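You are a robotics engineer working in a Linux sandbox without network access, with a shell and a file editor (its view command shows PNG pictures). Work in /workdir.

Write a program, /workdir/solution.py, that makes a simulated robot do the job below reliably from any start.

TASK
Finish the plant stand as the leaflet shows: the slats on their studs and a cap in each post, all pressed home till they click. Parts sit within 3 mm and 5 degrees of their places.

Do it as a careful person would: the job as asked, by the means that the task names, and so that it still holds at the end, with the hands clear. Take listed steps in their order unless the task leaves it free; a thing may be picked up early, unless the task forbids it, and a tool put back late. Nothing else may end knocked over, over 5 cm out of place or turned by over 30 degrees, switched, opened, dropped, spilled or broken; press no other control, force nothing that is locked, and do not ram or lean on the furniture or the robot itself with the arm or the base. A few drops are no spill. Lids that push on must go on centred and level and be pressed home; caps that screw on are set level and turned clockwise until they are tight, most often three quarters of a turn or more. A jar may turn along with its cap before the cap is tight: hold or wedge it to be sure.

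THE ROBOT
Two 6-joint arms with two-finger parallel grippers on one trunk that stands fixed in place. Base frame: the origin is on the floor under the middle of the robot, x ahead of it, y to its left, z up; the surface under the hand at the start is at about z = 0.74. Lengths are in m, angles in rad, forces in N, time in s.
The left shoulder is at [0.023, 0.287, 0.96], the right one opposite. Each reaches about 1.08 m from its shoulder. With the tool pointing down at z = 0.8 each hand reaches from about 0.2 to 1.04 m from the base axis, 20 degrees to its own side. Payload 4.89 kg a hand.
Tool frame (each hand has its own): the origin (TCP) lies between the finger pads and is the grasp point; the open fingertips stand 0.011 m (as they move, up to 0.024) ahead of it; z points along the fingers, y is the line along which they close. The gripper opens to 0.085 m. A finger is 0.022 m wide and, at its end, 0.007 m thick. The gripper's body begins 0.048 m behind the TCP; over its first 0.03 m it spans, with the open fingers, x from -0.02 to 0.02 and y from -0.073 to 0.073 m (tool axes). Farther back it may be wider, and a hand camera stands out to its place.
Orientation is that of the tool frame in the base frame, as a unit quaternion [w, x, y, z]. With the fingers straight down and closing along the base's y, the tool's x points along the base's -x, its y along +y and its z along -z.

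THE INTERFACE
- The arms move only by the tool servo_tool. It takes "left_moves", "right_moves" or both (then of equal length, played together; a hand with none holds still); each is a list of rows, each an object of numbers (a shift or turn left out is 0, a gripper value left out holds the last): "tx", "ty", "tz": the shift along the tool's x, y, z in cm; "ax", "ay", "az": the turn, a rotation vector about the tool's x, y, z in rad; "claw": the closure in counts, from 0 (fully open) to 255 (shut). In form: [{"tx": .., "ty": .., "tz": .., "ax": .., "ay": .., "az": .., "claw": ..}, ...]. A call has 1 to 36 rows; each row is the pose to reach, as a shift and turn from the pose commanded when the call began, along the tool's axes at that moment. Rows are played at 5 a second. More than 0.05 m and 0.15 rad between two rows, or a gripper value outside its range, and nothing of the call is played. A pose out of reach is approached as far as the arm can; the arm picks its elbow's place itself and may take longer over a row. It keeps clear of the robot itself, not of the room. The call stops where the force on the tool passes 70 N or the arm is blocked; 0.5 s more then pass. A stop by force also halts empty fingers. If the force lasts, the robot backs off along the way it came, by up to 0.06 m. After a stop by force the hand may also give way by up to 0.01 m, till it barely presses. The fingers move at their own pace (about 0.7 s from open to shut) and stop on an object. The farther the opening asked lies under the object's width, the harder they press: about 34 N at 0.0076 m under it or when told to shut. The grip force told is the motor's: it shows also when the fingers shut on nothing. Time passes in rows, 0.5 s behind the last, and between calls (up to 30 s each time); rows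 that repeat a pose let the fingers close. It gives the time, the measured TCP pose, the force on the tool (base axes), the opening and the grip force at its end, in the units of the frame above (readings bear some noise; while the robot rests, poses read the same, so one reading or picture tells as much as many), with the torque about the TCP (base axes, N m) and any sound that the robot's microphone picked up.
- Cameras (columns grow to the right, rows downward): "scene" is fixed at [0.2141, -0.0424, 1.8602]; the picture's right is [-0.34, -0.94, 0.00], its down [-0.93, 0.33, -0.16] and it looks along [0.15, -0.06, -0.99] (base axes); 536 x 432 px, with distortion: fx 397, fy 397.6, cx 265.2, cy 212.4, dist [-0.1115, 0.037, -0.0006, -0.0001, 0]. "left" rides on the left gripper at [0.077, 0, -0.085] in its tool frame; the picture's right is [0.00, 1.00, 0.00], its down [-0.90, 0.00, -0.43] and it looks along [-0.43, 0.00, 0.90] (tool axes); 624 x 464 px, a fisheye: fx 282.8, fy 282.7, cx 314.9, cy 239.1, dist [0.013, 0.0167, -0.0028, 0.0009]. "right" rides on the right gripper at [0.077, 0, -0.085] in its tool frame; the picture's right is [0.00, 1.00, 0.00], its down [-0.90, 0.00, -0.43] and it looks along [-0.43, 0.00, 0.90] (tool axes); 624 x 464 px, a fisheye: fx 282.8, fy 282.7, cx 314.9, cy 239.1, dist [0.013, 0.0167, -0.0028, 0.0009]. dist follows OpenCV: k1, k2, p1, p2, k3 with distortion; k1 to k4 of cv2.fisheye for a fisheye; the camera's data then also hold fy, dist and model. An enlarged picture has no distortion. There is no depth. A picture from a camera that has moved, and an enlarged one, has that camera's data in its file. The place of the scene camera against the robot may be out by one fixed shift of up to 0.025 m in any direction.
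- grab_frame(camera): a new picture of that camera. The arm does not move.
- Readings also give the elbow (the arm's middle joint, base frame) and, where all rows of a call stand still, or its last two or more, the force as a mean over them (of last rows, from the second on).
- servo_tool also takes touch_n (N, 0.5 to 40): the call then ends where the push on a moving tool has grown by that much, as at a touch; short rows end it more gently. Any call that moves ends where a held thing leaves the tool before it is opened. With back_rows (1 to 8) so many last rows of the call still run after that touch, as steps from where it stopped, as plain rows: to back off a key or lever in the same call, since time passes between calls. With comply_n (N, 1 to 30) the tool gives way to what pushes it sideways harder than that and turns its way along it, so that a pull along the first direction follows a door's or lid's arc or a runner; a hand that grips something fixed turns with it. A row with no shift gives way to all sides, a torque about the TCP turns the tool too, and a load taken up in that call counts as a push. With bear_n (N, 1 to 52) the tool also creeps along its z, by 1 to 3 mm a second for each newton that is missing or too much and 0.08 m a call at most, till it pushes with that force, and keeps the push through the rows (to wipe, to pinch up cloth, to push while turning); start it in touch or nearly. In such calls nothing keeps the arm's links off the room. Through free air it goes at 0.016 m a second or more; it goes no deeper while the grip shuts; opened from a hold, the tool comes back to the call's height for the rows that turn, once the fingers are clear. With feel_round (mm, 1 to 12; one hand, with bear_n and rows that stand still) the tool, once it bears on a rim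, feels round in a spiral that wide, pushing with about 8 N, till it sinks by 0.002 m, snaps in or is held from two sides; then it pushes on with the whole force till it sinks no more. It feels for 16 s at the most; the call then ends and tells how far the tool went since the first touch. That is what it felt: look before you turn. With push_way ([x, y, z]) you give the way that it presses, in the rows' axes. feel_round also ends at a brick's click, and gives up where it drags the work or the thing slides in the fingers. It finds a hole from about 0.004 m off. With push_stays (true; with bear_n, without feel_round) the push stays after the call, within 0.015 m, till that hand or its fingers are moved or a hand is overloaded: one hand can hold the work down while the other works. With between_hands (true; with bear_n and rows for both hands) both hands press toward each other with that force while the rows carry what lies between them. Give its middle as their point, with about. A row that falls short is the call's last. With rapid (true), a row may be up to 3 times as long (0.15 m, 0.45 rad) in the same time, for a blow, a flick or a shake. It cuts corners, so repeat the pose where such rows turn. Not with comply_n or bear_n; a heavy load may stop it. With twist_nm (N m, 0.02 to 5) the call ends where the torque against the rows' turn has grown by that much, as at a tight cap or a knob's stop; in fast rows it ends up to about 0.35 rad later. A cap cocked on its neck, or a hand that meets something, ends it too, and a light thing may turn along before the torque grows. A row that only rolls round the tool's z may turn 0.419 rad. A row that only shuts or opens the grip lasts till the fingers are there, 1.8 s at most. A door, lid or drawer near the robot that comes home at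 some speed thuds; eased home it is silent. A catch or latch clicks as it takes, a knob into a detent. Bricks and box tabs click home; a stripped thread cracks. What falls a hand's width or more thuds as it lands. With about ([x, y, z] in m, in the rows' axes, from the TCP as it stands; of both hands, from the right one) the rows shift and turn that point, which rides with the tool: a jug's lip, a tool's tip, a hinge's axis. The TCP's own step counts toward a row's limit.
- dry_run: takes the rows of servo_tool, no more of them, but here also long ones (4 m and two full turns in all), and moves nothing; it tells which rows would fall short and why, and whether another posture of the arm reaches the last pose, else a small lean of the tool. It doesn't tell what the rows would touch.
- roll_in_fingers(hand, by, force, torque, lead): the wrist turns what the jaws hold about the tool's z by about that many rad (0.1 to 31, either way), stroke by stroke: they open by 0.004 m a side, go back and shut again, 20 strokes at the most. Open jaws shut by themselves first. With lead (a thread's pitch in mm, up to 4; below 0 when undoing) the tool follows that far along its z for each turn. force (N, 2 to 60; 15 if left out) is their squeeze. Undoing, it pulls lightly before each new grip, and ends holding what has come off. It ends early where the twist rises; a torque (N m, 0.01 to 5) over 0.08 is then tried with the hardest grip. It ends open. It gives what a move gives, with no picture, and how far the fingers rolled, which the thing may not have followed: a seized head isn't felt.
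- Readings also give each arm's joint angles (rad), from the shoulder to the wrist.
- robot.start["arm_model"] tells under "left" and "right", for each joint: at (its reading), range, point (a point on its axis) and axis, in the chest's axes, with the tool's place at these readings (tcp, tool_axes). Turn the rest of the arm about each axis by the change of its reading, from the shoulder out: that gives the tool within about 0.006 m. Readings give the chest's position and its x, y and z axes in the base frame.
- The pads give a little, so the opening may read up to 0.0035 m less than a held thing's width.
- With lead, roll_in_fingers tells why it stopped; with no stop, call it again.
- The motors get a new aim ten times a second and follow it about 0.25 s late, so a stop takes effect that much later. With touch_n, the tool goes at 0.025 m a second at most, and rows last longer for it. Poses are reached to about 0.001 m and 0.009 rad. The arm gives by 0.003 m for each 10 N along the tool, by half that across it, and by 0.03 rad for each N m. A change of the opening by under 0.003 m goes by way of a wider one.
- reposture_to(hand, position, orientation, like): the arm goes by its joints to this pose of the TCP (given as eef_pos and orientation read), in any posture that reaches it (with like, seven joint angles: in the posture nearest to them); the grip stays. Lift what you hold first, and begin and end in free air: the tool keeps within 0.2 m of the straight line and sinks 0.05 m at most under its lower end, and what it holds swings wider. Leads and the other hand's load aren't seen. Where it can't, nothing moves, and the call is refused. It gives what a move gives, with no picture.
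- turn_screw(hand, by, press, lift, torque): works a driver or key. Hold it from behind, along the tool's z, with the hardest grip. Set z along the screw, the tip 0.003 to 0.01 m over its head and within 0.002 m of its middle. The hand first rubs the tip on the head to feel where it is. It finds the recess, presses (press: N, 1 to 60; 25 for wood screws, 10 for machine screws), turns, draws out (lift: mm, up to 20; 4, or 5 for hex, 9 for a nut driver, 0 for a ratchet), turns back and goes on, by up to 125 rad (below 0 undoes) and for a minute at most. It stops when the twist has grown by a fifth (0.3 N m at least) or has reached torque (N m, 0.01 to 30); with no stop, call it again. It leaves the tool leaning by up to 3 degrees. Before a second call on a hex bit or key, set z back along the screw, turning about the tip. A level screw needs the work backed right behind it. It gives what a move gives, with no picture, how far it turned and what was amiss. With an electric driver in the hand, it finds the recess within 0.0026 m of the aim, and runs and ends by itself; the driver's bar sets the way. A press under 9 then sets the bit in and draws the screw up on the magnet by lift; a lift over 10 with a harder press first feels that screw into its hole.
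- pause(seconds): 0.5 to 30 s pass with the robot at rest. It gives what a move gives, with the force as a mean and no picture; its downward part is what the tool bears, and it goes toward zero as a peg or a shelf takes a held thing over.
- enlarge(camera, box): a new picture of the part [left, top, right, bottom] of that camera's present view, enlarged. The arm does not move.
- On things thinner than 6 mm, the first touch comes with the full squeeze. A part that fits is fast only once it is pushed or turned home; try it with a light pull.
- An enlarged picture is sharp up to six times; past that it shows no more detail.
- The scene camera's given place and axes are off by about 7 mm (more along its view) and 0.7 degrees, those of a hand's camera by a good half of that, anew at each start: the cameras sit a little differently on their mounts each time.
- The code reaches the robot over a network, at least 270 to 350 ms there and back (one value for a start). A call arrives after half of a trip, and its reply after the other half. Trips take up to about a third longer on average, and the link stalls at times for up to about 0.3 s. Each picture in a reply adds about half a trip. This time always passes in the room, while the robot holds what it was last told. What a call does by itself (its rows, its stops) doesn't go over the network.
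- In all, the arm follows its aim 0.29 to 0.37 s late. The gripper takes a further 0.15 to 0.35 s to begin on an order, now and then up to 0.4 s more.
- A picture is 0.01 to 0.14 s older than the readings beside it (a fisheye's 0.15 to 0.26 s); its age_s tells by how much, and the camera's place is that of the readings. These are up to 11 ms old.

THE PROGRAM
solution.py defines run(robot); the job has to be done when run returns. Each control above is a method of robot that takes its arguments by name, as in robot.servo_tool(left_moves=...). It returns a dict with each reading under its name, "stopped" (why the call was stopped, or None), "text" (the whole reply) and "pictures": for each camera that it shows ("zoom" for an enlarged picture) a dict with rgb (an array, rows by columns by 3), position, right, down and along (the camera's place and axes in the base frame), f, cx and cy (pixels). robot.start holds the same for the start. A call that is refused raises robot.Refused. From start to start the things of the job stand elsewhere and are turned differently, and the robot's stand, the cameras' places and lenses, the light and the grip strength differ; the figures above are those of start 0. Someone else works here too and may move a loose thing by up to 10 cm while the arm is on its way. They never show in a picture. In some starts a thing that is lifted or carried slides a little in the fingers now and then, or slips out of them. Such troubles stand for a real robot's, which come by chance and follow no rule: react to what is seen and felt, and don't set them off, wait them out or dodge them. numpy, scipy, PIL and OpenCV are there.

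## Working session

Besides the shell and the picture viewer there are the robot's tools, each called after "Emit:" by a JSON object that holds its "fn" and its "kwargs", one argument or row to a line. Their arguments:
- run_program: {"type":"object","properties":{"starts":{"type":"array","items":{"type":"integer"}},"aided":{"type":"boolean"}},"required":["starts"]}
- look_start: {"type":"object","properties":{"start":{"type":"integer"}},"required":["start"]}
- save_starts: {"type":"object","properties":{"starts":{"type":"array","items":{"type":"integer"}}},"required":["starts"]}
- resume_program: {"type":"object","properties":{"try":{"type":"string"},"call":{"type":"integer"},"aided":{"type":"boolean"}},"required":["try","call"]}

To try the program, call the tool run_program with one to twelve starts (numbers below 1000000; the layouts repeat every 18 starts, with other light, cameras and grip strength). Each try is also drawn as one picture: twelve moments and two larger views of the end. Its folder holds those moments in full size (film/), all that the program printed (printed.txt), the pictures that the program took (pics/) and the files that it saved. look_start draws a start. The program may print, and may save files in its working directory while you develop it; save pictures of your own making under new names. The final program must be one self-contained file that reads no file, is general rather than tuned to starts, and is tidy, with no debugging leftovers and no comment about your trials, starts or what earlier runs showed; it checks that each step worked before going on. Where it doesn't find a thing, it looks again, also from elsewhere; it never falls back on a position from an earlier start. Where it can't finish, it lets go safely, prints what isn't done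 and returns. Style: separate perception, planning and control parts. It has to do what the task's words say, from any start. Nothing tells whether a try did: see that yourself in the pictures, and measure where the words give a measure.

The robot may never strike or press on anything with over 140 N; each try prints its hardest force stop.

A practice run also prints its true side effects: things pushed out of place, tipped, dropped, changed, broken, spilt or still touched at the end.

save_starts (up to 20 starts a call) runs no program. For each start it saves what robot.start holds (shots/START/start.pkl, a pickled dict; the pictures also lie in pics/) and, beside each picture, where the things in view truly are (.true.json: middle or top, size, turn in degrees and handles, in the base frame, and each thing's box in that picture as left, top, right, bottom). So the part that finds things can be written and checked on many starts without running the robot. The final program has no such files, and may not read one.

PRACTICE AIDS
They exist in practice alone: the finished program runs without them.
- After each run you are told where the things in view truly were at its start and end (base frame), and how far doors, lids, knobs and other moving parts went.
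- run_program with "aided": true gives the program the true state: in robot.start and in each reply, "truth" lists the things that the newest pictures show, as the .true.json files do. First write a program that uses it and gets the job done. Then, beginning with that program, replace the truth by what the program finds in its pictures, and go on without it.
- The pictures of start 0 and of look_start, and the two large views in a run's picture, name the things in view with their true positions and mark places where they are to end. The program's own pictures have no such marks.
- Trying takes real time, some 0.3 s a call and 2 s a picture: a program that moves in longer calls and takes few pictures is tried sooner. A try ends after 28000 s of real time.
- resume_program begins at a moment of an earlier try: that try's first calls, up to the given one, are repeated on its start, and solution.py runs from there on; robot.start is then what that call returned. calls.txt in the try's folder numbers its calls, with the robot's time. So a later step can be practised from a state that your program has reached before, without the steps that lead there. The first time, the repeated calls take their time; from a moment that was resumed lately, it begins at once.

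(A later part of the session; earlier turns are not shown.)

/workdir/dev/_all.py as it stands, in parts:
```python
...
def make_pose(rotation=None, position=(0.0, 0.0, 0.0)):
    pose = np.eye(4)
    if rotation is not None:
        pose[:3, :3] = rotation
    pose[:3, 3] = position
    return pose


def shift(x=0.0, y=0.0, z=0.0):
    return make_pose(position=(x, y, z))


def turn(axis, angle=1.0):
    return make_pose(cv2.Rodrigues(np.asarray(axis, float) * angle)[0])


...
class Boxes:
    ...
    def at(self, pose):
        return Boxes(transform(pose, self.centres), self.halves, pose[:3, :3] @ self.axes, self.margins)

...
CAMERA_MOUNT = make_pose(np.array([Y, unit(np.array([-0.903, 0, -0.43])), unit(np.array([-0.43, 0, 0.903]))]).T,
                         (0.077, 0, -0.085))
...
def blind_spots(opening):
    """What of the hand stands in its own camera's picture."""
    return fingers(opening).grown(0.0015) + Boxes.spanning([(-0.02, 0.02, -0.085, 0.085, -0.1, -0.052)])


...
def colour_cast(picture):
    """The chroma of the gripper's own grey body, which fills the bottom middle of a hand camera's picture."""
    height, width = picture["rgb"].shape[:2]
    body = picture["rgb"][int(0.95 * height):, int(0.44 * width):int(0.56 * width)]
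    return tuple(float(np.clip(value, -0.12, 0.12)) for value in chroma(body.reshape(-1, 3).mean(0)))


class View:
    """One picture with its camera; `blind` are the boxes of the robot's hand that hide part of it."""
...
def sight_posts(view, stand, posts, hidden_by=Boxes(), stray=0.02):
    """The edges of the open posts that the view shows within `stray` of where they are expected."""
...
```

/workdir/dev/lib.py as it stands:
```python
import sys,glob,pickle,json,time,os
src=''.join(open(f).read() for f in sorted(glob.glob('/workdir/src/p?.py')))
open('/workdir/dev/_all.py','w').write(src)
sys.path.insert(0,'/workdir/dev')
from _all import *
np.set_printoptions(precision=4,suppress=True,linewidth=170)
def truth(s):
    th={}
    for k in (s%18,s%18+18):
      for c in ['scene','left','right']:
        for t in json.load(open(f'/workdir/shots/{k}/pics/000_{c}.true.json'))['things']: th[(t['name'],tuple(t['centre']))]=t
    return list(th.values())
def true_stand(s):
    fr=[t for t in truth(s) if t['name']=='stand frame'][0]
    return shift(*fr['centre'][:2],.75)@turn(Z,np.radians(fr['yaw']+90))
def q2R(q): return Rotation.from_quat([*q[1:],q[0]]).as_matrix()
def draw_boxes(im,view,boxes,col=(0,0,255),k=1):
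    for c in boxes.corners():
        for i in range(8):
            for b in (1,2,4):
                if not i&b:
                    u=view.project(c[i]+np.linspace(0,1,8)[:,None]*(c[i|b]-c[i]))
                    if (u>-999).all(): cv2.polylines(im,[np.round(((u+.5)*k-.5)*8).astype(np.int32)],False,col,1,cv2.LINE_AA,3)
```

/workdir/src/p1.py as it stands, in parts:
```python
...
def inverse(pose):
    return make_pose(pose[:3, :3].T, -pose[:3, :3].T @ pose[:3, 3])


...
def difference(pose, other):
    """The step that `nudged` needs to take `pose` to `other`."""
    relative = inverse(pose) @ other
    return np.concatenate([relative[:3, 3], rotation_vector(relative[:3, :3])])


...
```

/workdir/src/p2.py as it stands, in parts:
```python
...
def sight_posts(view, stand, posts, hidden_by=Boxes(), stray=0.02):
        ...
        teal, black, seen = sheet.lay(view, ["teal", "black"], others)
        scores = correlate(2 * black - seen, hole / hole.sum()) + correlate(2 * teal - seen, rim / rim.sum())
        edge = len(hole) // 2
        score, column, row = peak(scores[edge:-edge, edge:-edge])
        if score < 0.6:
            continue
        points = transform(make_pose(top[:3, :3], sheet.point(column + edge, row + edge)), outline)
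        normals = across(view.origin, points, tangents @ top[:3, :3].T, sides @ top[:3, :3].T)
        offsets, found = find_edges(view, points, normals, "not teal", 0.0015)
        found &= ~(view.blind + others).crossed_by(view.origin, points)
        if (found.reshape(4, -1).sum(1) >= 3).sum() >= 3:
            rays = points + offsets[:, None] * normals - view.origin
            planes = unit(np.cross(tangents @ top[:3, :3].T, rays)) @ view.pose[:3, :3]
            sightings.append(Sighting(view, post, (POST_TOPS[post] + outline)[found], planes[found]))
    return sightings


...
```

```bash
cd /workdir; cat > dev/l.py <<'E'
from lib import *
for s in range(18):
    th=truth(s); st=true_stand(s); inv=inverse(st)
    print(s,'stand',st[:2,3].round(3),round(np.degrees(np.arctan2(st[1,0],st[0,0]))), end=' ')
    for nm in ('slat','cap'):
        seen=[]
        for t in th:
            if nm in t['name'] and all(np.linalg.norm(np.array(t['centre'])-c)>.01 for c in seen):
                seen.append(np.array(t['centre']))
                print('%s(%.2f,%.2f,%.3f;%d%s)'%(nm[0],*t['centre'],t['yaw'],'/%d'%t['tilt'] if t['tilt'] else ''),end=' ')
    print([ (t['name'],t['centre']) for t in th if not any(k in t['name'] for k in ('slat','cap','frame','board','leaflet'))][:1])
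E
python3 dev/l.py
```

```text
0 stand [ 0.48 -0.01] 0 s(0.49,0.23,0.757;-90) s(0.49,0.30,0.757;-90) s(0.49,0.36,0.757;-90) s(0.49,-0.26,0.757;-90) s(0.49,-0.32,0.757;-90) s(0.49,-0.39,0.757;-90) c(0.30,-0.04,0.761;174) c(0.31,0.21,0.761;25) c(0.53,0.42,0.751;-169) c(0.32,-0.32,0.761;8) c(0.40,-0.43,0.751;116) c(0.34,-0.44,0.751;93) []
1 stand [ 0.83 -0.01] 0 s(0.85,0.21,0.757;94) s(0.84,0.30,0.757;-90) s(0.73,0.36,0.757;-94) s(0.84,-0.26,0.757;-90) s(0.84,-0.32,0.757;-90) s(0.86,-0.45,0.747;-87) c(0.64,-0.01,0.761;131) c(0.80,0.44,0.751;-47) c(0.63,0.43,0.751;163) c(0.68,-0.09,0.761;-24) c(0.61,-0.31,0.751;14) c(0.70,-0.44,0.751;31) []
2 stand [ 0.53 -0.01] 0 s(0.54,0.23,0.757;-90) s(0.59,0.30,0.757;-96) s(0.54,0.36,0.757;-90) s(0.54,-0.26,0.757;-90) s(0.54,-0.32,0.757;-90) s(0.54,-0.39,0.757;-90) c(0.57,0.43,0.751;89) c(0.35,0.32,0.761;-70) c(0.37,0.43,0.752;9/77) c(0.31,-0.12,0.752;92/77) c(0.57,-0.46,0.751;-107) c(0.62,-0.43,0.751;-151) [('red tape gun', [0.514, 0.564, 0.769])]
3 stand [0.63 0.09] 0 s(0.64,0.34,0.757;-90) s(0.64,0.40,0.757;-90) s(0.69,0.52,0.754;-76/10) s(0.64,-0.15,0.757;-90) s(0.64,-0.22,0.757;-90) s(0.64,-0.28,0.757;-90) c(0.41,-0.01,0.752;72/77) c(0.55,0.49,0.761;-76) c(0.47,0.20,0.761;132) c(0.71,-0.35,0.751;175) c(0.50,-0.22,0.761;-90) c(0.42,-0.32,0.752;6/77) []
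4 stand [ 0.48 -0.01] 0 s(0.49,0.23,0.757;-90) s(0.49,0.30,0.757;-90) s(0.49,0.36,0.757;-90) s(0.32,-0.13,0.757;13) s(0.49,-0.32,0.757;-90) s(0.49,-0.39,0.757;-90) c(0.46,0.41,0.751;-1) c(0.33,0.42,0.752;-22/77) c(0.27,0.27,0.751;2) c(0.30,0.02,0.761;-179) c(0.51,-0.45,0.752;112/77) c(0.41,-0.44,0.751;41) [('red tape gun', [0.464, 0.564, 0.769])]
5 stand [ 0.48 -0.01] 0 s(0.49,0.23,0.757;-90) s(0.49,0.30,0.757;-90) s(0.49,0.36,0.757;-90) s(0.49,-0.26,0.757;-90) s(0.48,-0.36,0.757;-75) s(0.47,-0.44,0.747;89) c(0.30,0.11,0.761;-76) c(0.33,0.06,0.761;-178) c(0.35,0.23,0.761;-118) c(0.27,-0.17,0.752;98/77) c(0.29,-0.47,0.751;74/180) c(0.26,-0.26,0.752;-163/77) []
6 stand [ 0.721 -0.099] -45 s(0.90,0.07,0.757;-135) s(0.95,0.11,0.757;-135) s(0.97,0.28,0.747;45) s(0.56,-0.28,0.757;-135) s(0.51,-0.33,0.757;-135) s(0.37,-0.35,0.754;54/13) c(0.81,0.31,0.752;-84/77) c(0.98,0.20,0.761;31) c(0.68,0.08,0.761;-109) c(0.44,-0.13,0.761;31) c(0.43,-0.20,0.761;-162) c(0.59,-0.03,0.761;-50) []
7 stand [0.43 0.04] 0 s(0.48,0.34,0.757;-91) s(0.35,0.48,0.747;-98) s(0.44,0.41,0.757;-90) s(0.44,-0.20,0.757;-90) s(0.44,-0.27,0.757;-90) s(0.44,-0.34,0.757;-90) c(0.21,0.14,0.752;93/77) c(0.22,0.41,0.752;-69/77) c(0.33,0.25,0.761;30) c(0.26,0.05,0.761;166) c(0.47,-0.40,0.751;90) c(0.53,-0.39,0.752;29/77) [('red tape gun', [0.414, 0.614, 0.769])]
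8 stand [ 0.53 -0.01] 0 s(0.54,0.23,0.757;-90) s(0.54,0.30,0.757;-90) s(0.58,0.42,0.747;-94) s(0.58,-0.25,0.757;83) s(0.54,-0.32,0.757;-90) s(0.57,-0.39,0.757;-98) c(0.32,0.19,0.752;8/77) c(0.42,0.44,0.751;-83) c(0.35,0.37,0.761;-177) c(0.34,-0.02,0.761;83) c(0.35,-0.32,0.761;23) c(0.46,-0.46,0.751;-176) [('red tape gun', [0.514, 0.564, 0.769])]
9 stand [ 0.53 -0.11] 0 s(0.54,0.14,0.757;-90) s(0.54,0.20,0.757;-90) s(0.58,0.30,0.757;-74) s(0.54,-0.35,0.757;-90) s(0.52,-0.42,0.757;-94) s(0.54,-0.48,0.757;-90) c(0.32,0.13,0.752;88/77) c(0.35,0.20,0.761;-171) c(0.43,0.33,0.751;106) c(0.50,-0.56,0.751;-24) c(0.37,-0.27,0.761;-174) c(0.42,-0.56,0.751;-169) []
10 stand [ 0.53 -0.01] 0 s(0.54,0.23,0.757;-90) s(0.54,0.30,0.757;-90) s(0.54,0.36,0.757;-90) s(0.52,-0.30,0.757;88) s(0.38,-0.12,0.757;-174) s(0.54,-0.39,0.757;-90) c(0.52,0.43,0.751;-88) c(0.35,0.26,0.761;119) c(0.39,0.41,0.751;23) c(0.46,-0.24,0.761;-151) c(0.60,-0.44,0.751;2) c(0.36,-0.41,0.761;-80) [('red tape gun', [0.514, 0.564, 0.769])]
11 stand [ 0.721 -0.099] -45 s(0.90,0.07,0.757;-135) s(0.95,0.11,0.757;-135) s(0.99,0.16,0.757;-135) s(0.56,-0.28,0.757;-135) s(0.51,-0.33,0.757;-135) s(0.48,-0.45,0.754;-135/27) c(0.94,0.31,0.751;106) c(1.03,0.20,0.751;-162) c(0.70,0.11,0.761;-88) c(0.28,-0.23,0.752;-37/77) c(0.52,-0.08,0.761;-173) c(0.38,-0.13,0.752;54/77) []
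12 stand [0.48 0.04] 0 s(0.49,0.28,0.757;-90) s(0.48,0.48,0.747;85) s(0.49,0.41,0.757;-90) s(0.49,-0.20,0.757;-90) s(0.49,-0.27,0.757;-90) s(0.44,-0.38,0.754;-82/14) c(0.27,0.04,0.751;-91) c(0.32,0.18,0.761;-31) c(0.34,0.48,0.751;-176) c(0.32,-0.13,0.761;10) c(0.31,-0.05,0.761;-141) c(0.28,-0.36,0.751;-91) []
13 stand [ 0.53 -0.01] 0 s(0.54,0.23,0.757;-90) s(0.54,0.30,0.757;-90) s(0.54,0.36,0.757;-90) s(0.54,-0.26,0.757;-90) s(0.54,-0.32,0.757;-90) s(0.49,-0.43,0.756;72/10) c(0.38,0.27,0.761;176) c(0.35,0.08,0.761;173) c(0.39,0.17,0.761;-166) c(0.31,-0.11,0.752;-16/77) c(0.34,-0.28,0.761;-137) c(0.34,-0.41,0.761;57) [('red tape gun', [0.514, 0.564, 0.769])]
14 stand [0.53 0.09] 0 s(0.62,0.35,0.757;-91) s(0.54,0.40,0.757;-90) s(0.54,0.47,0.757;-90) s(0.54,-0.15,0.757;-90) s(0.54,-0.22,0.757;-90) s(0.54,-0.28,0.757;-90) c(0.38,0.14,0.761;27) c(0.39,0.36,0.761;-78) c(0.51,0.52,0.751;-19) c(0.39,-0.06,0.761;-106) c(0.36,-0.00,0.761;85) c(0.40,-0.25,0.761;-17) [('red tape gun', [0.514, 0.664, 0.769])]
15 stand [0.88 0.04] 0 s(0.82,0.47,0.747;-88) s(0.89,0.35,0.757;-90) s(0.89,0.41,0.757;-90) s(0.88,-0.20,0.757;101) s(0.89,-0.27,0.757;-90) s(0.89,-0.34,0.757;-90) c(0.70,0.36,0.761;25) c(0.71,0.11,0.761;-4) c(0.97,0.28,0.761;-110) c(0.69,-0.39,0.751;129) c(0.71,-0.25,0.761;-56) c(0.71,-0.14,0.761;120) []
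16 stand [ 0.43 -0.01] 0 s(0.44,0.23,0.757;-90) s(0.44,0.30,0.757;-90) s(0.41,0.40,0.757;-90) s(0.44,-0.26,0.757;-90) s(0.44,-0.32,0.757;-90) s(0.44,-0.39,0.757;-90) c(0.26,0.15,0.761;-98) c(0.21,0.04,0.752;103/77) c(0.25,0.36,0.761;172) c(0.22,0.07,0.752;-169/77) c(0.40,-0.44,0.751;40) c(0.25,-0.26,0.761;-29) [('red tape gun', [0.414, 0.564, 0.769])]
17 stand [0.48 0.04] 0 s(0.49,0.28,0.757;-90) s(0.49,0.35,0.757;-90) s(0.49,0.41,0.757;-90) s(0.49,-0.20,0.757;-90) s(0.52,-0.28,0.757;86) s(0.49,-0.34,0.757;-90) c(0.32,-0.03,0.761;100) c(0.26,0.17,0.752;-99/77) c(0.27,0.44,0.752;75/77) c(0.29,-0.27,0.761;30) c(0.54,-0.41,0.751;-13) c(0.44,-0.40,0.751;-121) []
```

```bash
cd /workdir; cat > dev/t4.py <<'E'
from lib import *
import _all
Zs=[pickle.load(open(f,'rb')) for f in sorted(glob.glob('runs/005_start0/f?.pkl'))]
cast=colour_cast(pickle.load(open('shots/0/start.pkl','rb'))['pictures']['right'])
V=[View(z,cast=cast,blind=blind_spots(.085).at(make_pose(z['tR'],z['tp']))) for z in Zs]
st=true_stand(0)@shift(.005,-.004,0)@turn(Z,.02)
op,oe=_all.peak,_all.find_edges
def pk(s):
    r=op(s); print('  sc %.2f'%r[0],end=''); return r
def fe(*a):
    r=oe(*a); print(r[1].reshape(4,-1).sum(1),end=''); return r
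_all.peak=pk; _all.find_edges=fe
for v in V:
    S=sight_posts(v,st,range(6)); print(' ->',[s.post for s in S], v.focal, v.origin)
E
python3 dev/t4.py; python3 dev/t2.py
```

```text
  sc 0.00  sc 1.51[8 0 0 9]  sc 1.82[9 6 9 9]  sc 1.68[9 1 0 6]  sc 0.00  sc 1.62[9 9 0 0] -> [2] [392.4 392.4] [ 0.4774 -0.0109  1.1903]
  sc 1.55[0 0 9 9]  sc 0.63[0 0 0 5]  sc 1.81[9 5 9 9]  sc 1.68[9 1 2 9]  sc 1.73[9 9 9 6]  sc 1.63[9 9 1 0] -> [2, 4] [390.3 390.3] [ 0.479  -0.0117  1.1898]
  sc 1.43[0 0 9 9]  sc 1.47[8 0 0 9]  sc 1.79[9 5 9 9]  sc 1.70[9 0 2 6]  sc 1.83[9 9 9 5]  sc 1.75[9 9 2 2] -> [2, 4] [390.3 390.3] [ 0.4795 -0.0578  1.1856]
  sc 1.05[0 0 6 9]  sc 1.15[7 0 0 8]  sc 1.72[9 7 9 9]  sc 1.65[9 0 5 9]  sc 1.91[9 9 9 9]  sc 1.87[9 9 9 9] -> [2, 3, 4, 5] [389.4 389.4] [ 0.4806 -0.1518  1.1565]
  sc 1.69[8 0 9 9]  sc 1.61[7 0 2 9]  sc 1.83[9 9 9 9]  sc 1.74[9 8 3 9]  sc 1.70[8 9 9 8]  sc 0.50 -> [0, 2, 3, 4] [388.7 388.7] [0.4509 0.0273 1.1857]
  sc 0.38  sc 1.76[0 5 9 9]  sc 1.51[0 4 9 5]  sc 1.87[9 7 9 9]  sc 0.00  sc 1.80[6 9 9 1] -> [1, 2, 3, 5] [448.2 448.2] [ 0.3265 -0.0107  1.1845]
```

View /workdir/pics/t.png

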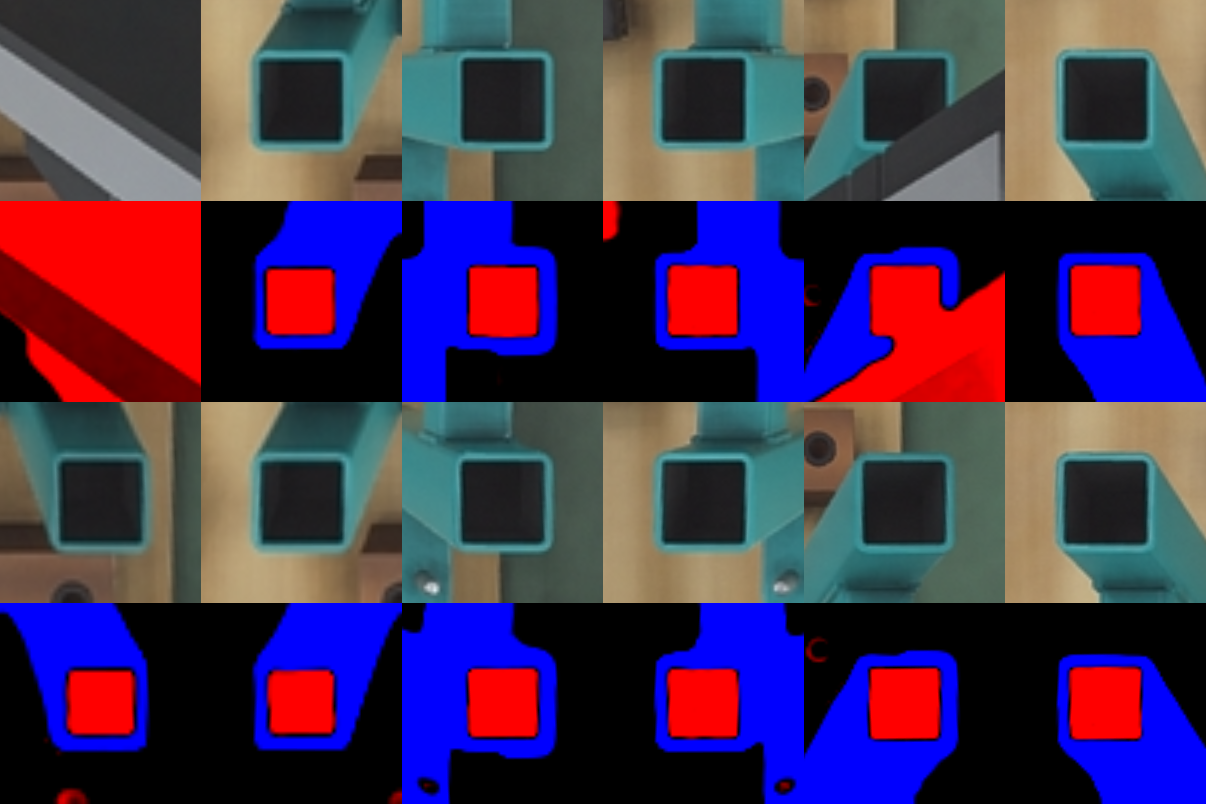

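```bash
cd /workdir; sed -i 's/"not teal", 0.0015/"black", 0.0015/; /self._maps\["not teal"\]/d' src/p2.py; python3 dev/t4.py; python3 dev/t1.py
python3 - <<'E'
import pickle,numpy as np,sys
sys.path.insert(0,'dev')
from lib import *
for s in range(0,36,2):
    d=pickle.load(open(f'shots/{s}/start.pkl','rb')); o=[]
    for h in ('left','right'):
        T=make_pose(q2R(d[h+'_orientation']),d[h+'_eef_pos']); v=View(d['pictures'][h])
        o.append(np.r_[((v.reported@inverse(CAMERA_MOUNT))[:3,3]-T[:3,3])*1000,difference(T@CAMERA_MOUNT,v.reported)[3:]*1000].round(1))
    print(s,*o,np.round(d['pictures']['scene']['position'],2))
E
```

```text
  sc 0.00  sc 1.51[8 8 8 8]  sc 1.82[8 7 2 4]  sc 1.68[5 5 8 8]  sc 0.00  sc 1.62[9 9 8 8] -> [1, 2, 3, 5] [392.4 392.4] [ 0.4774 -0.0109  1.1903]
  sc 1.55[8 8 8 8]  sc 0.63[0 3 8 6]  sc 1.81[9 5 7 7]  sc 1.68[6 5 8 7]  sc 1.73[8 8 9 9]  sc 1.63[9 9 8 8] -> [0, 1, 2, 3, 4, 5] [390.3 390.3] [ 0.479  -0.0117  1.1898]
  sc 1.43[8 8 7 8]  sc 1.47[5 5 8 8]  sc 1.79[9 0 5 9]  sc 1.70[7 6 8 5]  sc 1.83[9 9 9 9]  sc 1.75[9 9 9 9] -> [0, 1, 2, 3, 4, 5] [390.3 390.3] [ 0.4795 -0.0578  1.1856]
  sc 1.05[6 7 6 7]  sc 1.15[6 8 5 7]  sc 1.72[6 7 6 4]  sc 1.65[7 8 8 2]  sc 1.91[9 9 9 9]  sc 1.87[9 9 9 9] -> [0, 1, 2, 3, 4, 5] [389.4 389.4] [ 0.4806 -0.1518  1.1565]
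  sc 1.69[8 8 8 8]  sc 1.61[8 9 8 8]  sc 1.83[9 6 7 8]  sc 1.74[5 5 7 8]  sc 1.70[8 8 8 8]  sc 0.50 -> [0, 1, 2, 3, 4] [388.7 388.7] [0.4509 0.0273 1.1857]
  sc 0.38  sc 1.76[8 8 9 9]  sc 1.51[5 7 8 8]  sc 1.87[9 8 5 5]  sc 0.00  sc 1.80[8 9 9 9] -> [1, 2, 3, 5] [448.2 448.2] [ 0.3265 -0.0107  1.1845]
[4, 6, 6, 6, 5, 4] 0.3410327434539795
[ 0.3759  0.2723  0.0868  0.      0.     -2.0067] [-4.903   1.2324 -2.7153  2.1019 -9.0078  3.8909] 0.1284235360067684 0.5034232139587402
0 [-0.   0.3 -0.2  0.3  0.4  0.9] [ 0.8 -0.4 -0.8  0.   0.9 -0.7] [ 0.21 -0.04  1.86]
2 [ 0.1  0.3 -0.3  0.   0.2  0.9] [ 0.4 -0.7 -1.1  0.3  0.4  1.1] [ 0.29 -0.74  1.54]
4 [ 0.1 -0.1 -0.6  1.3  0.9  0.1] [ 0.   0.8 -1.1  0.6  0.7  0.7] [-0.32 -0.87  1.63]
6 [ 0.3  0.1 -0.4  1.3 -0.3 -0.6] [-0.1 -0.3 -1.   0.9  0.4 -0.6] [1.05 1.01 1.61]
8 [ 0.6 -0.5 -0.3 -2.1 -1.  -0.6] [ 0.7  0.5 -3.  -1.8 -0.6 -0.5] [ 0.1  -0.7   1.53]
10 [ 0.1  0.5 -0.3 -0.9  0.2 -1.8] [ 0.4 -0.9 -1.  -0.8  0.5 -1.7] [ 0.02 -0.64  1.45]
12 [-0.1 -0.1 -0.3 -0.3  0.6 -0.4] [ 0.7  0.7 -1.  -0.8  0.7  0.2] [0.07 0.77 1.48]
14 [ 0.1 -0.4 -0.2 -1.4  1.7 -0.1] [ 0.6  1.2 -1.3 -1.5  1.3 -0.3] [0.07 0.53 1.69]
16 [-0.1 -0.1 -0.1 -1.7  0.4  0. ] [ 1.1  0.6 -1.1 -1.7  0.3  0.8] [ 0.14 -0.04  1.85]
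18 [-0.3 -0.3 -0.1 -0.2  0.3  1.3] [ 0.6  0.5 -0.8 -0.2  0.7  1.6] [-0.04  0.73  1.9 ]
20 [ 0.1 -0.  -0.3 -1.7 -0.3 -0.9] [ 0.8  0.4 -0.8 -1.4 -0.3 -0.5] [ 0.39 -0.83  1.42]
22 [ 0.2 -0.5 -0.1 -0.4 -0.1  1. ] [-0.2  0.7 -0.9 -0.8  0.   0.6] [0.27 0.8  1.41]
24 [-0.  -0.4 -0.2  0.3 -1.2  0.4] [-0.3  0.8 -1.2  0.2 -0.3  0.8] [0.88 0.57 1.65]
26 [-0.  -0.3 -0.  -1.2  0.8  0.3] [ 0.2  1.1 -1.  -1.3  0.9  0.8] [0.16 0.28 1.83]
28 [ 0.7  0.  -0.3 -0.1  1.   0.1] [-0.6 -0.1 -0.7  0.2  0.8  0.7] [0.05 0.69 1.45]
30 [ 0.2  0.1 -0.3  0.1 -0.  -0.3] [-0.7  0.8 -1.1 -0.1  0.5 -0.2] [0.19 0.06 1.88]
32 [ 0.3 -0.  -0.5  0.8 -0.4 -0.4] [-1.   0.2 -1.3  1.5 -1.5 -1.4] [ 0.15 -0.94  1.6 ]
34 [ 0.3 -0.2 -0.2  0.4  1.1  0.7] [-0.1  0.8 -0.9  0.4  1.1  0.6] [ 0.25 -0.72  1.53]
```

```bash
cd /workdir; ls runs/007_start0 runs/007_start0/pics; cat runs/007_start0/pics/020_left.json; echo; python3 - <<'E'
import json
for s in (0,1,6,7,15):
    for c in ('scene',):
        for t in json.load(open(f'/workdir/shots/{s}/pics/000_{c}.true.json'))['things']:
            if any(k in t['name'] for k in('leaflet','board','frame')): print(s,{k:v for k,v in t.items() if k!='box'})
E
```

```text
runs/007_start0:
calls.txt
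e.pkl
e.png
film
film.png
g0.pkl
g0.png
g1.pkl
g1.png
g2.pkl
g2.png
g3.pkl
g3.png
h.pkl
h.png
pics
printed.txt
solution.py
under.pkl
under.png

runs/007_start0/pics:
000_left.json
000_left.png
000_right.json
000_right.png
000_scene.json
000_scene.png
005_zoom.json
005_zoom.png
008_zoom.json
008_zoom.png
010_zoom.json
010_zoom.png
013_zoom.json
013_zoom.png
022_zoom.json
022_zoom.png
026_left.json
026_left.png
113_left.json
113_left.png

0 {'name': 'stand frame', 'centre': [0.48, -0.01, 0.823], 'size': [0.365, 0.215, 0.147], 'yaw': -90.0, 'tilt': 0, 'foot_top_z': [0.75, 0.897]}
0 {'name': 'stand leaflet', 'centre': [0.773, 0.093, 0.873], 'size': [0.42, 0.193, 0.265], 'yaw': -79.0, 'tilt': 0, 'foot_top_z': [0.74, 1.005]}
0 {'name': 'stand parts board', 'centre': [0.455, -0.01, 0.745], 'size': [0.82, 0.33, 0.01], 'yaw': -90.0, 'tilt': 0, 'foot_top_z': [0.74, 0.75]}
6 {'name': 'stand frame', 'centre': [0.721, -0.099, 0.823], 'size': [0.365, 0.215, 0.147], 'yaw': -135.0, 'tilt': 0, 'foot_top_z': [0.75, 0.897]}
6 {'name': 'stand leaflet', 'centre': [0.856, -0.383, 0.873], 'size': [0.42, 0.193, 0.265], 'yaw': -141.0, 'tilt': 0, 'foot_top_z': [0.74, 1.005]}
7 {'name': 'stand frame', 'centre': [0.43, 0.04, 0.823], 'size': [0.365, 0.215, 0.147], 'yaw': -90.0, 'tilt': 0, 'foot_top_z': [0.75, 0.897]}
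7 {'name': 'stand leaflet', 'centre': [0.722, 0.09, 0.873], 'size': [0.42, 0.193, 0.265], 'yaw': -96.0, 'tilt': 0, 'foot_top_z': [0.74, 1.005]}
7 {'name': 'stand parts board', 'centre': [0.405, 0.04, 0.745], 'size': [0.82, 0.33, 0.01], 'yaw': -90.0, 'tilt': 0, 'foot_top_z': [0.74, 0.75]}
15 {'name': 'stand frame', 'centre': [0.88, 0.04, 0.823], 'size': [0.365, 0.215, 0.147], 'yaw': -90.0, 'tilt': 0, 'foot_top_z': [0.75, 0.897]}cat: runs/007_start0/pics/020_left.json: No such file or directory
```

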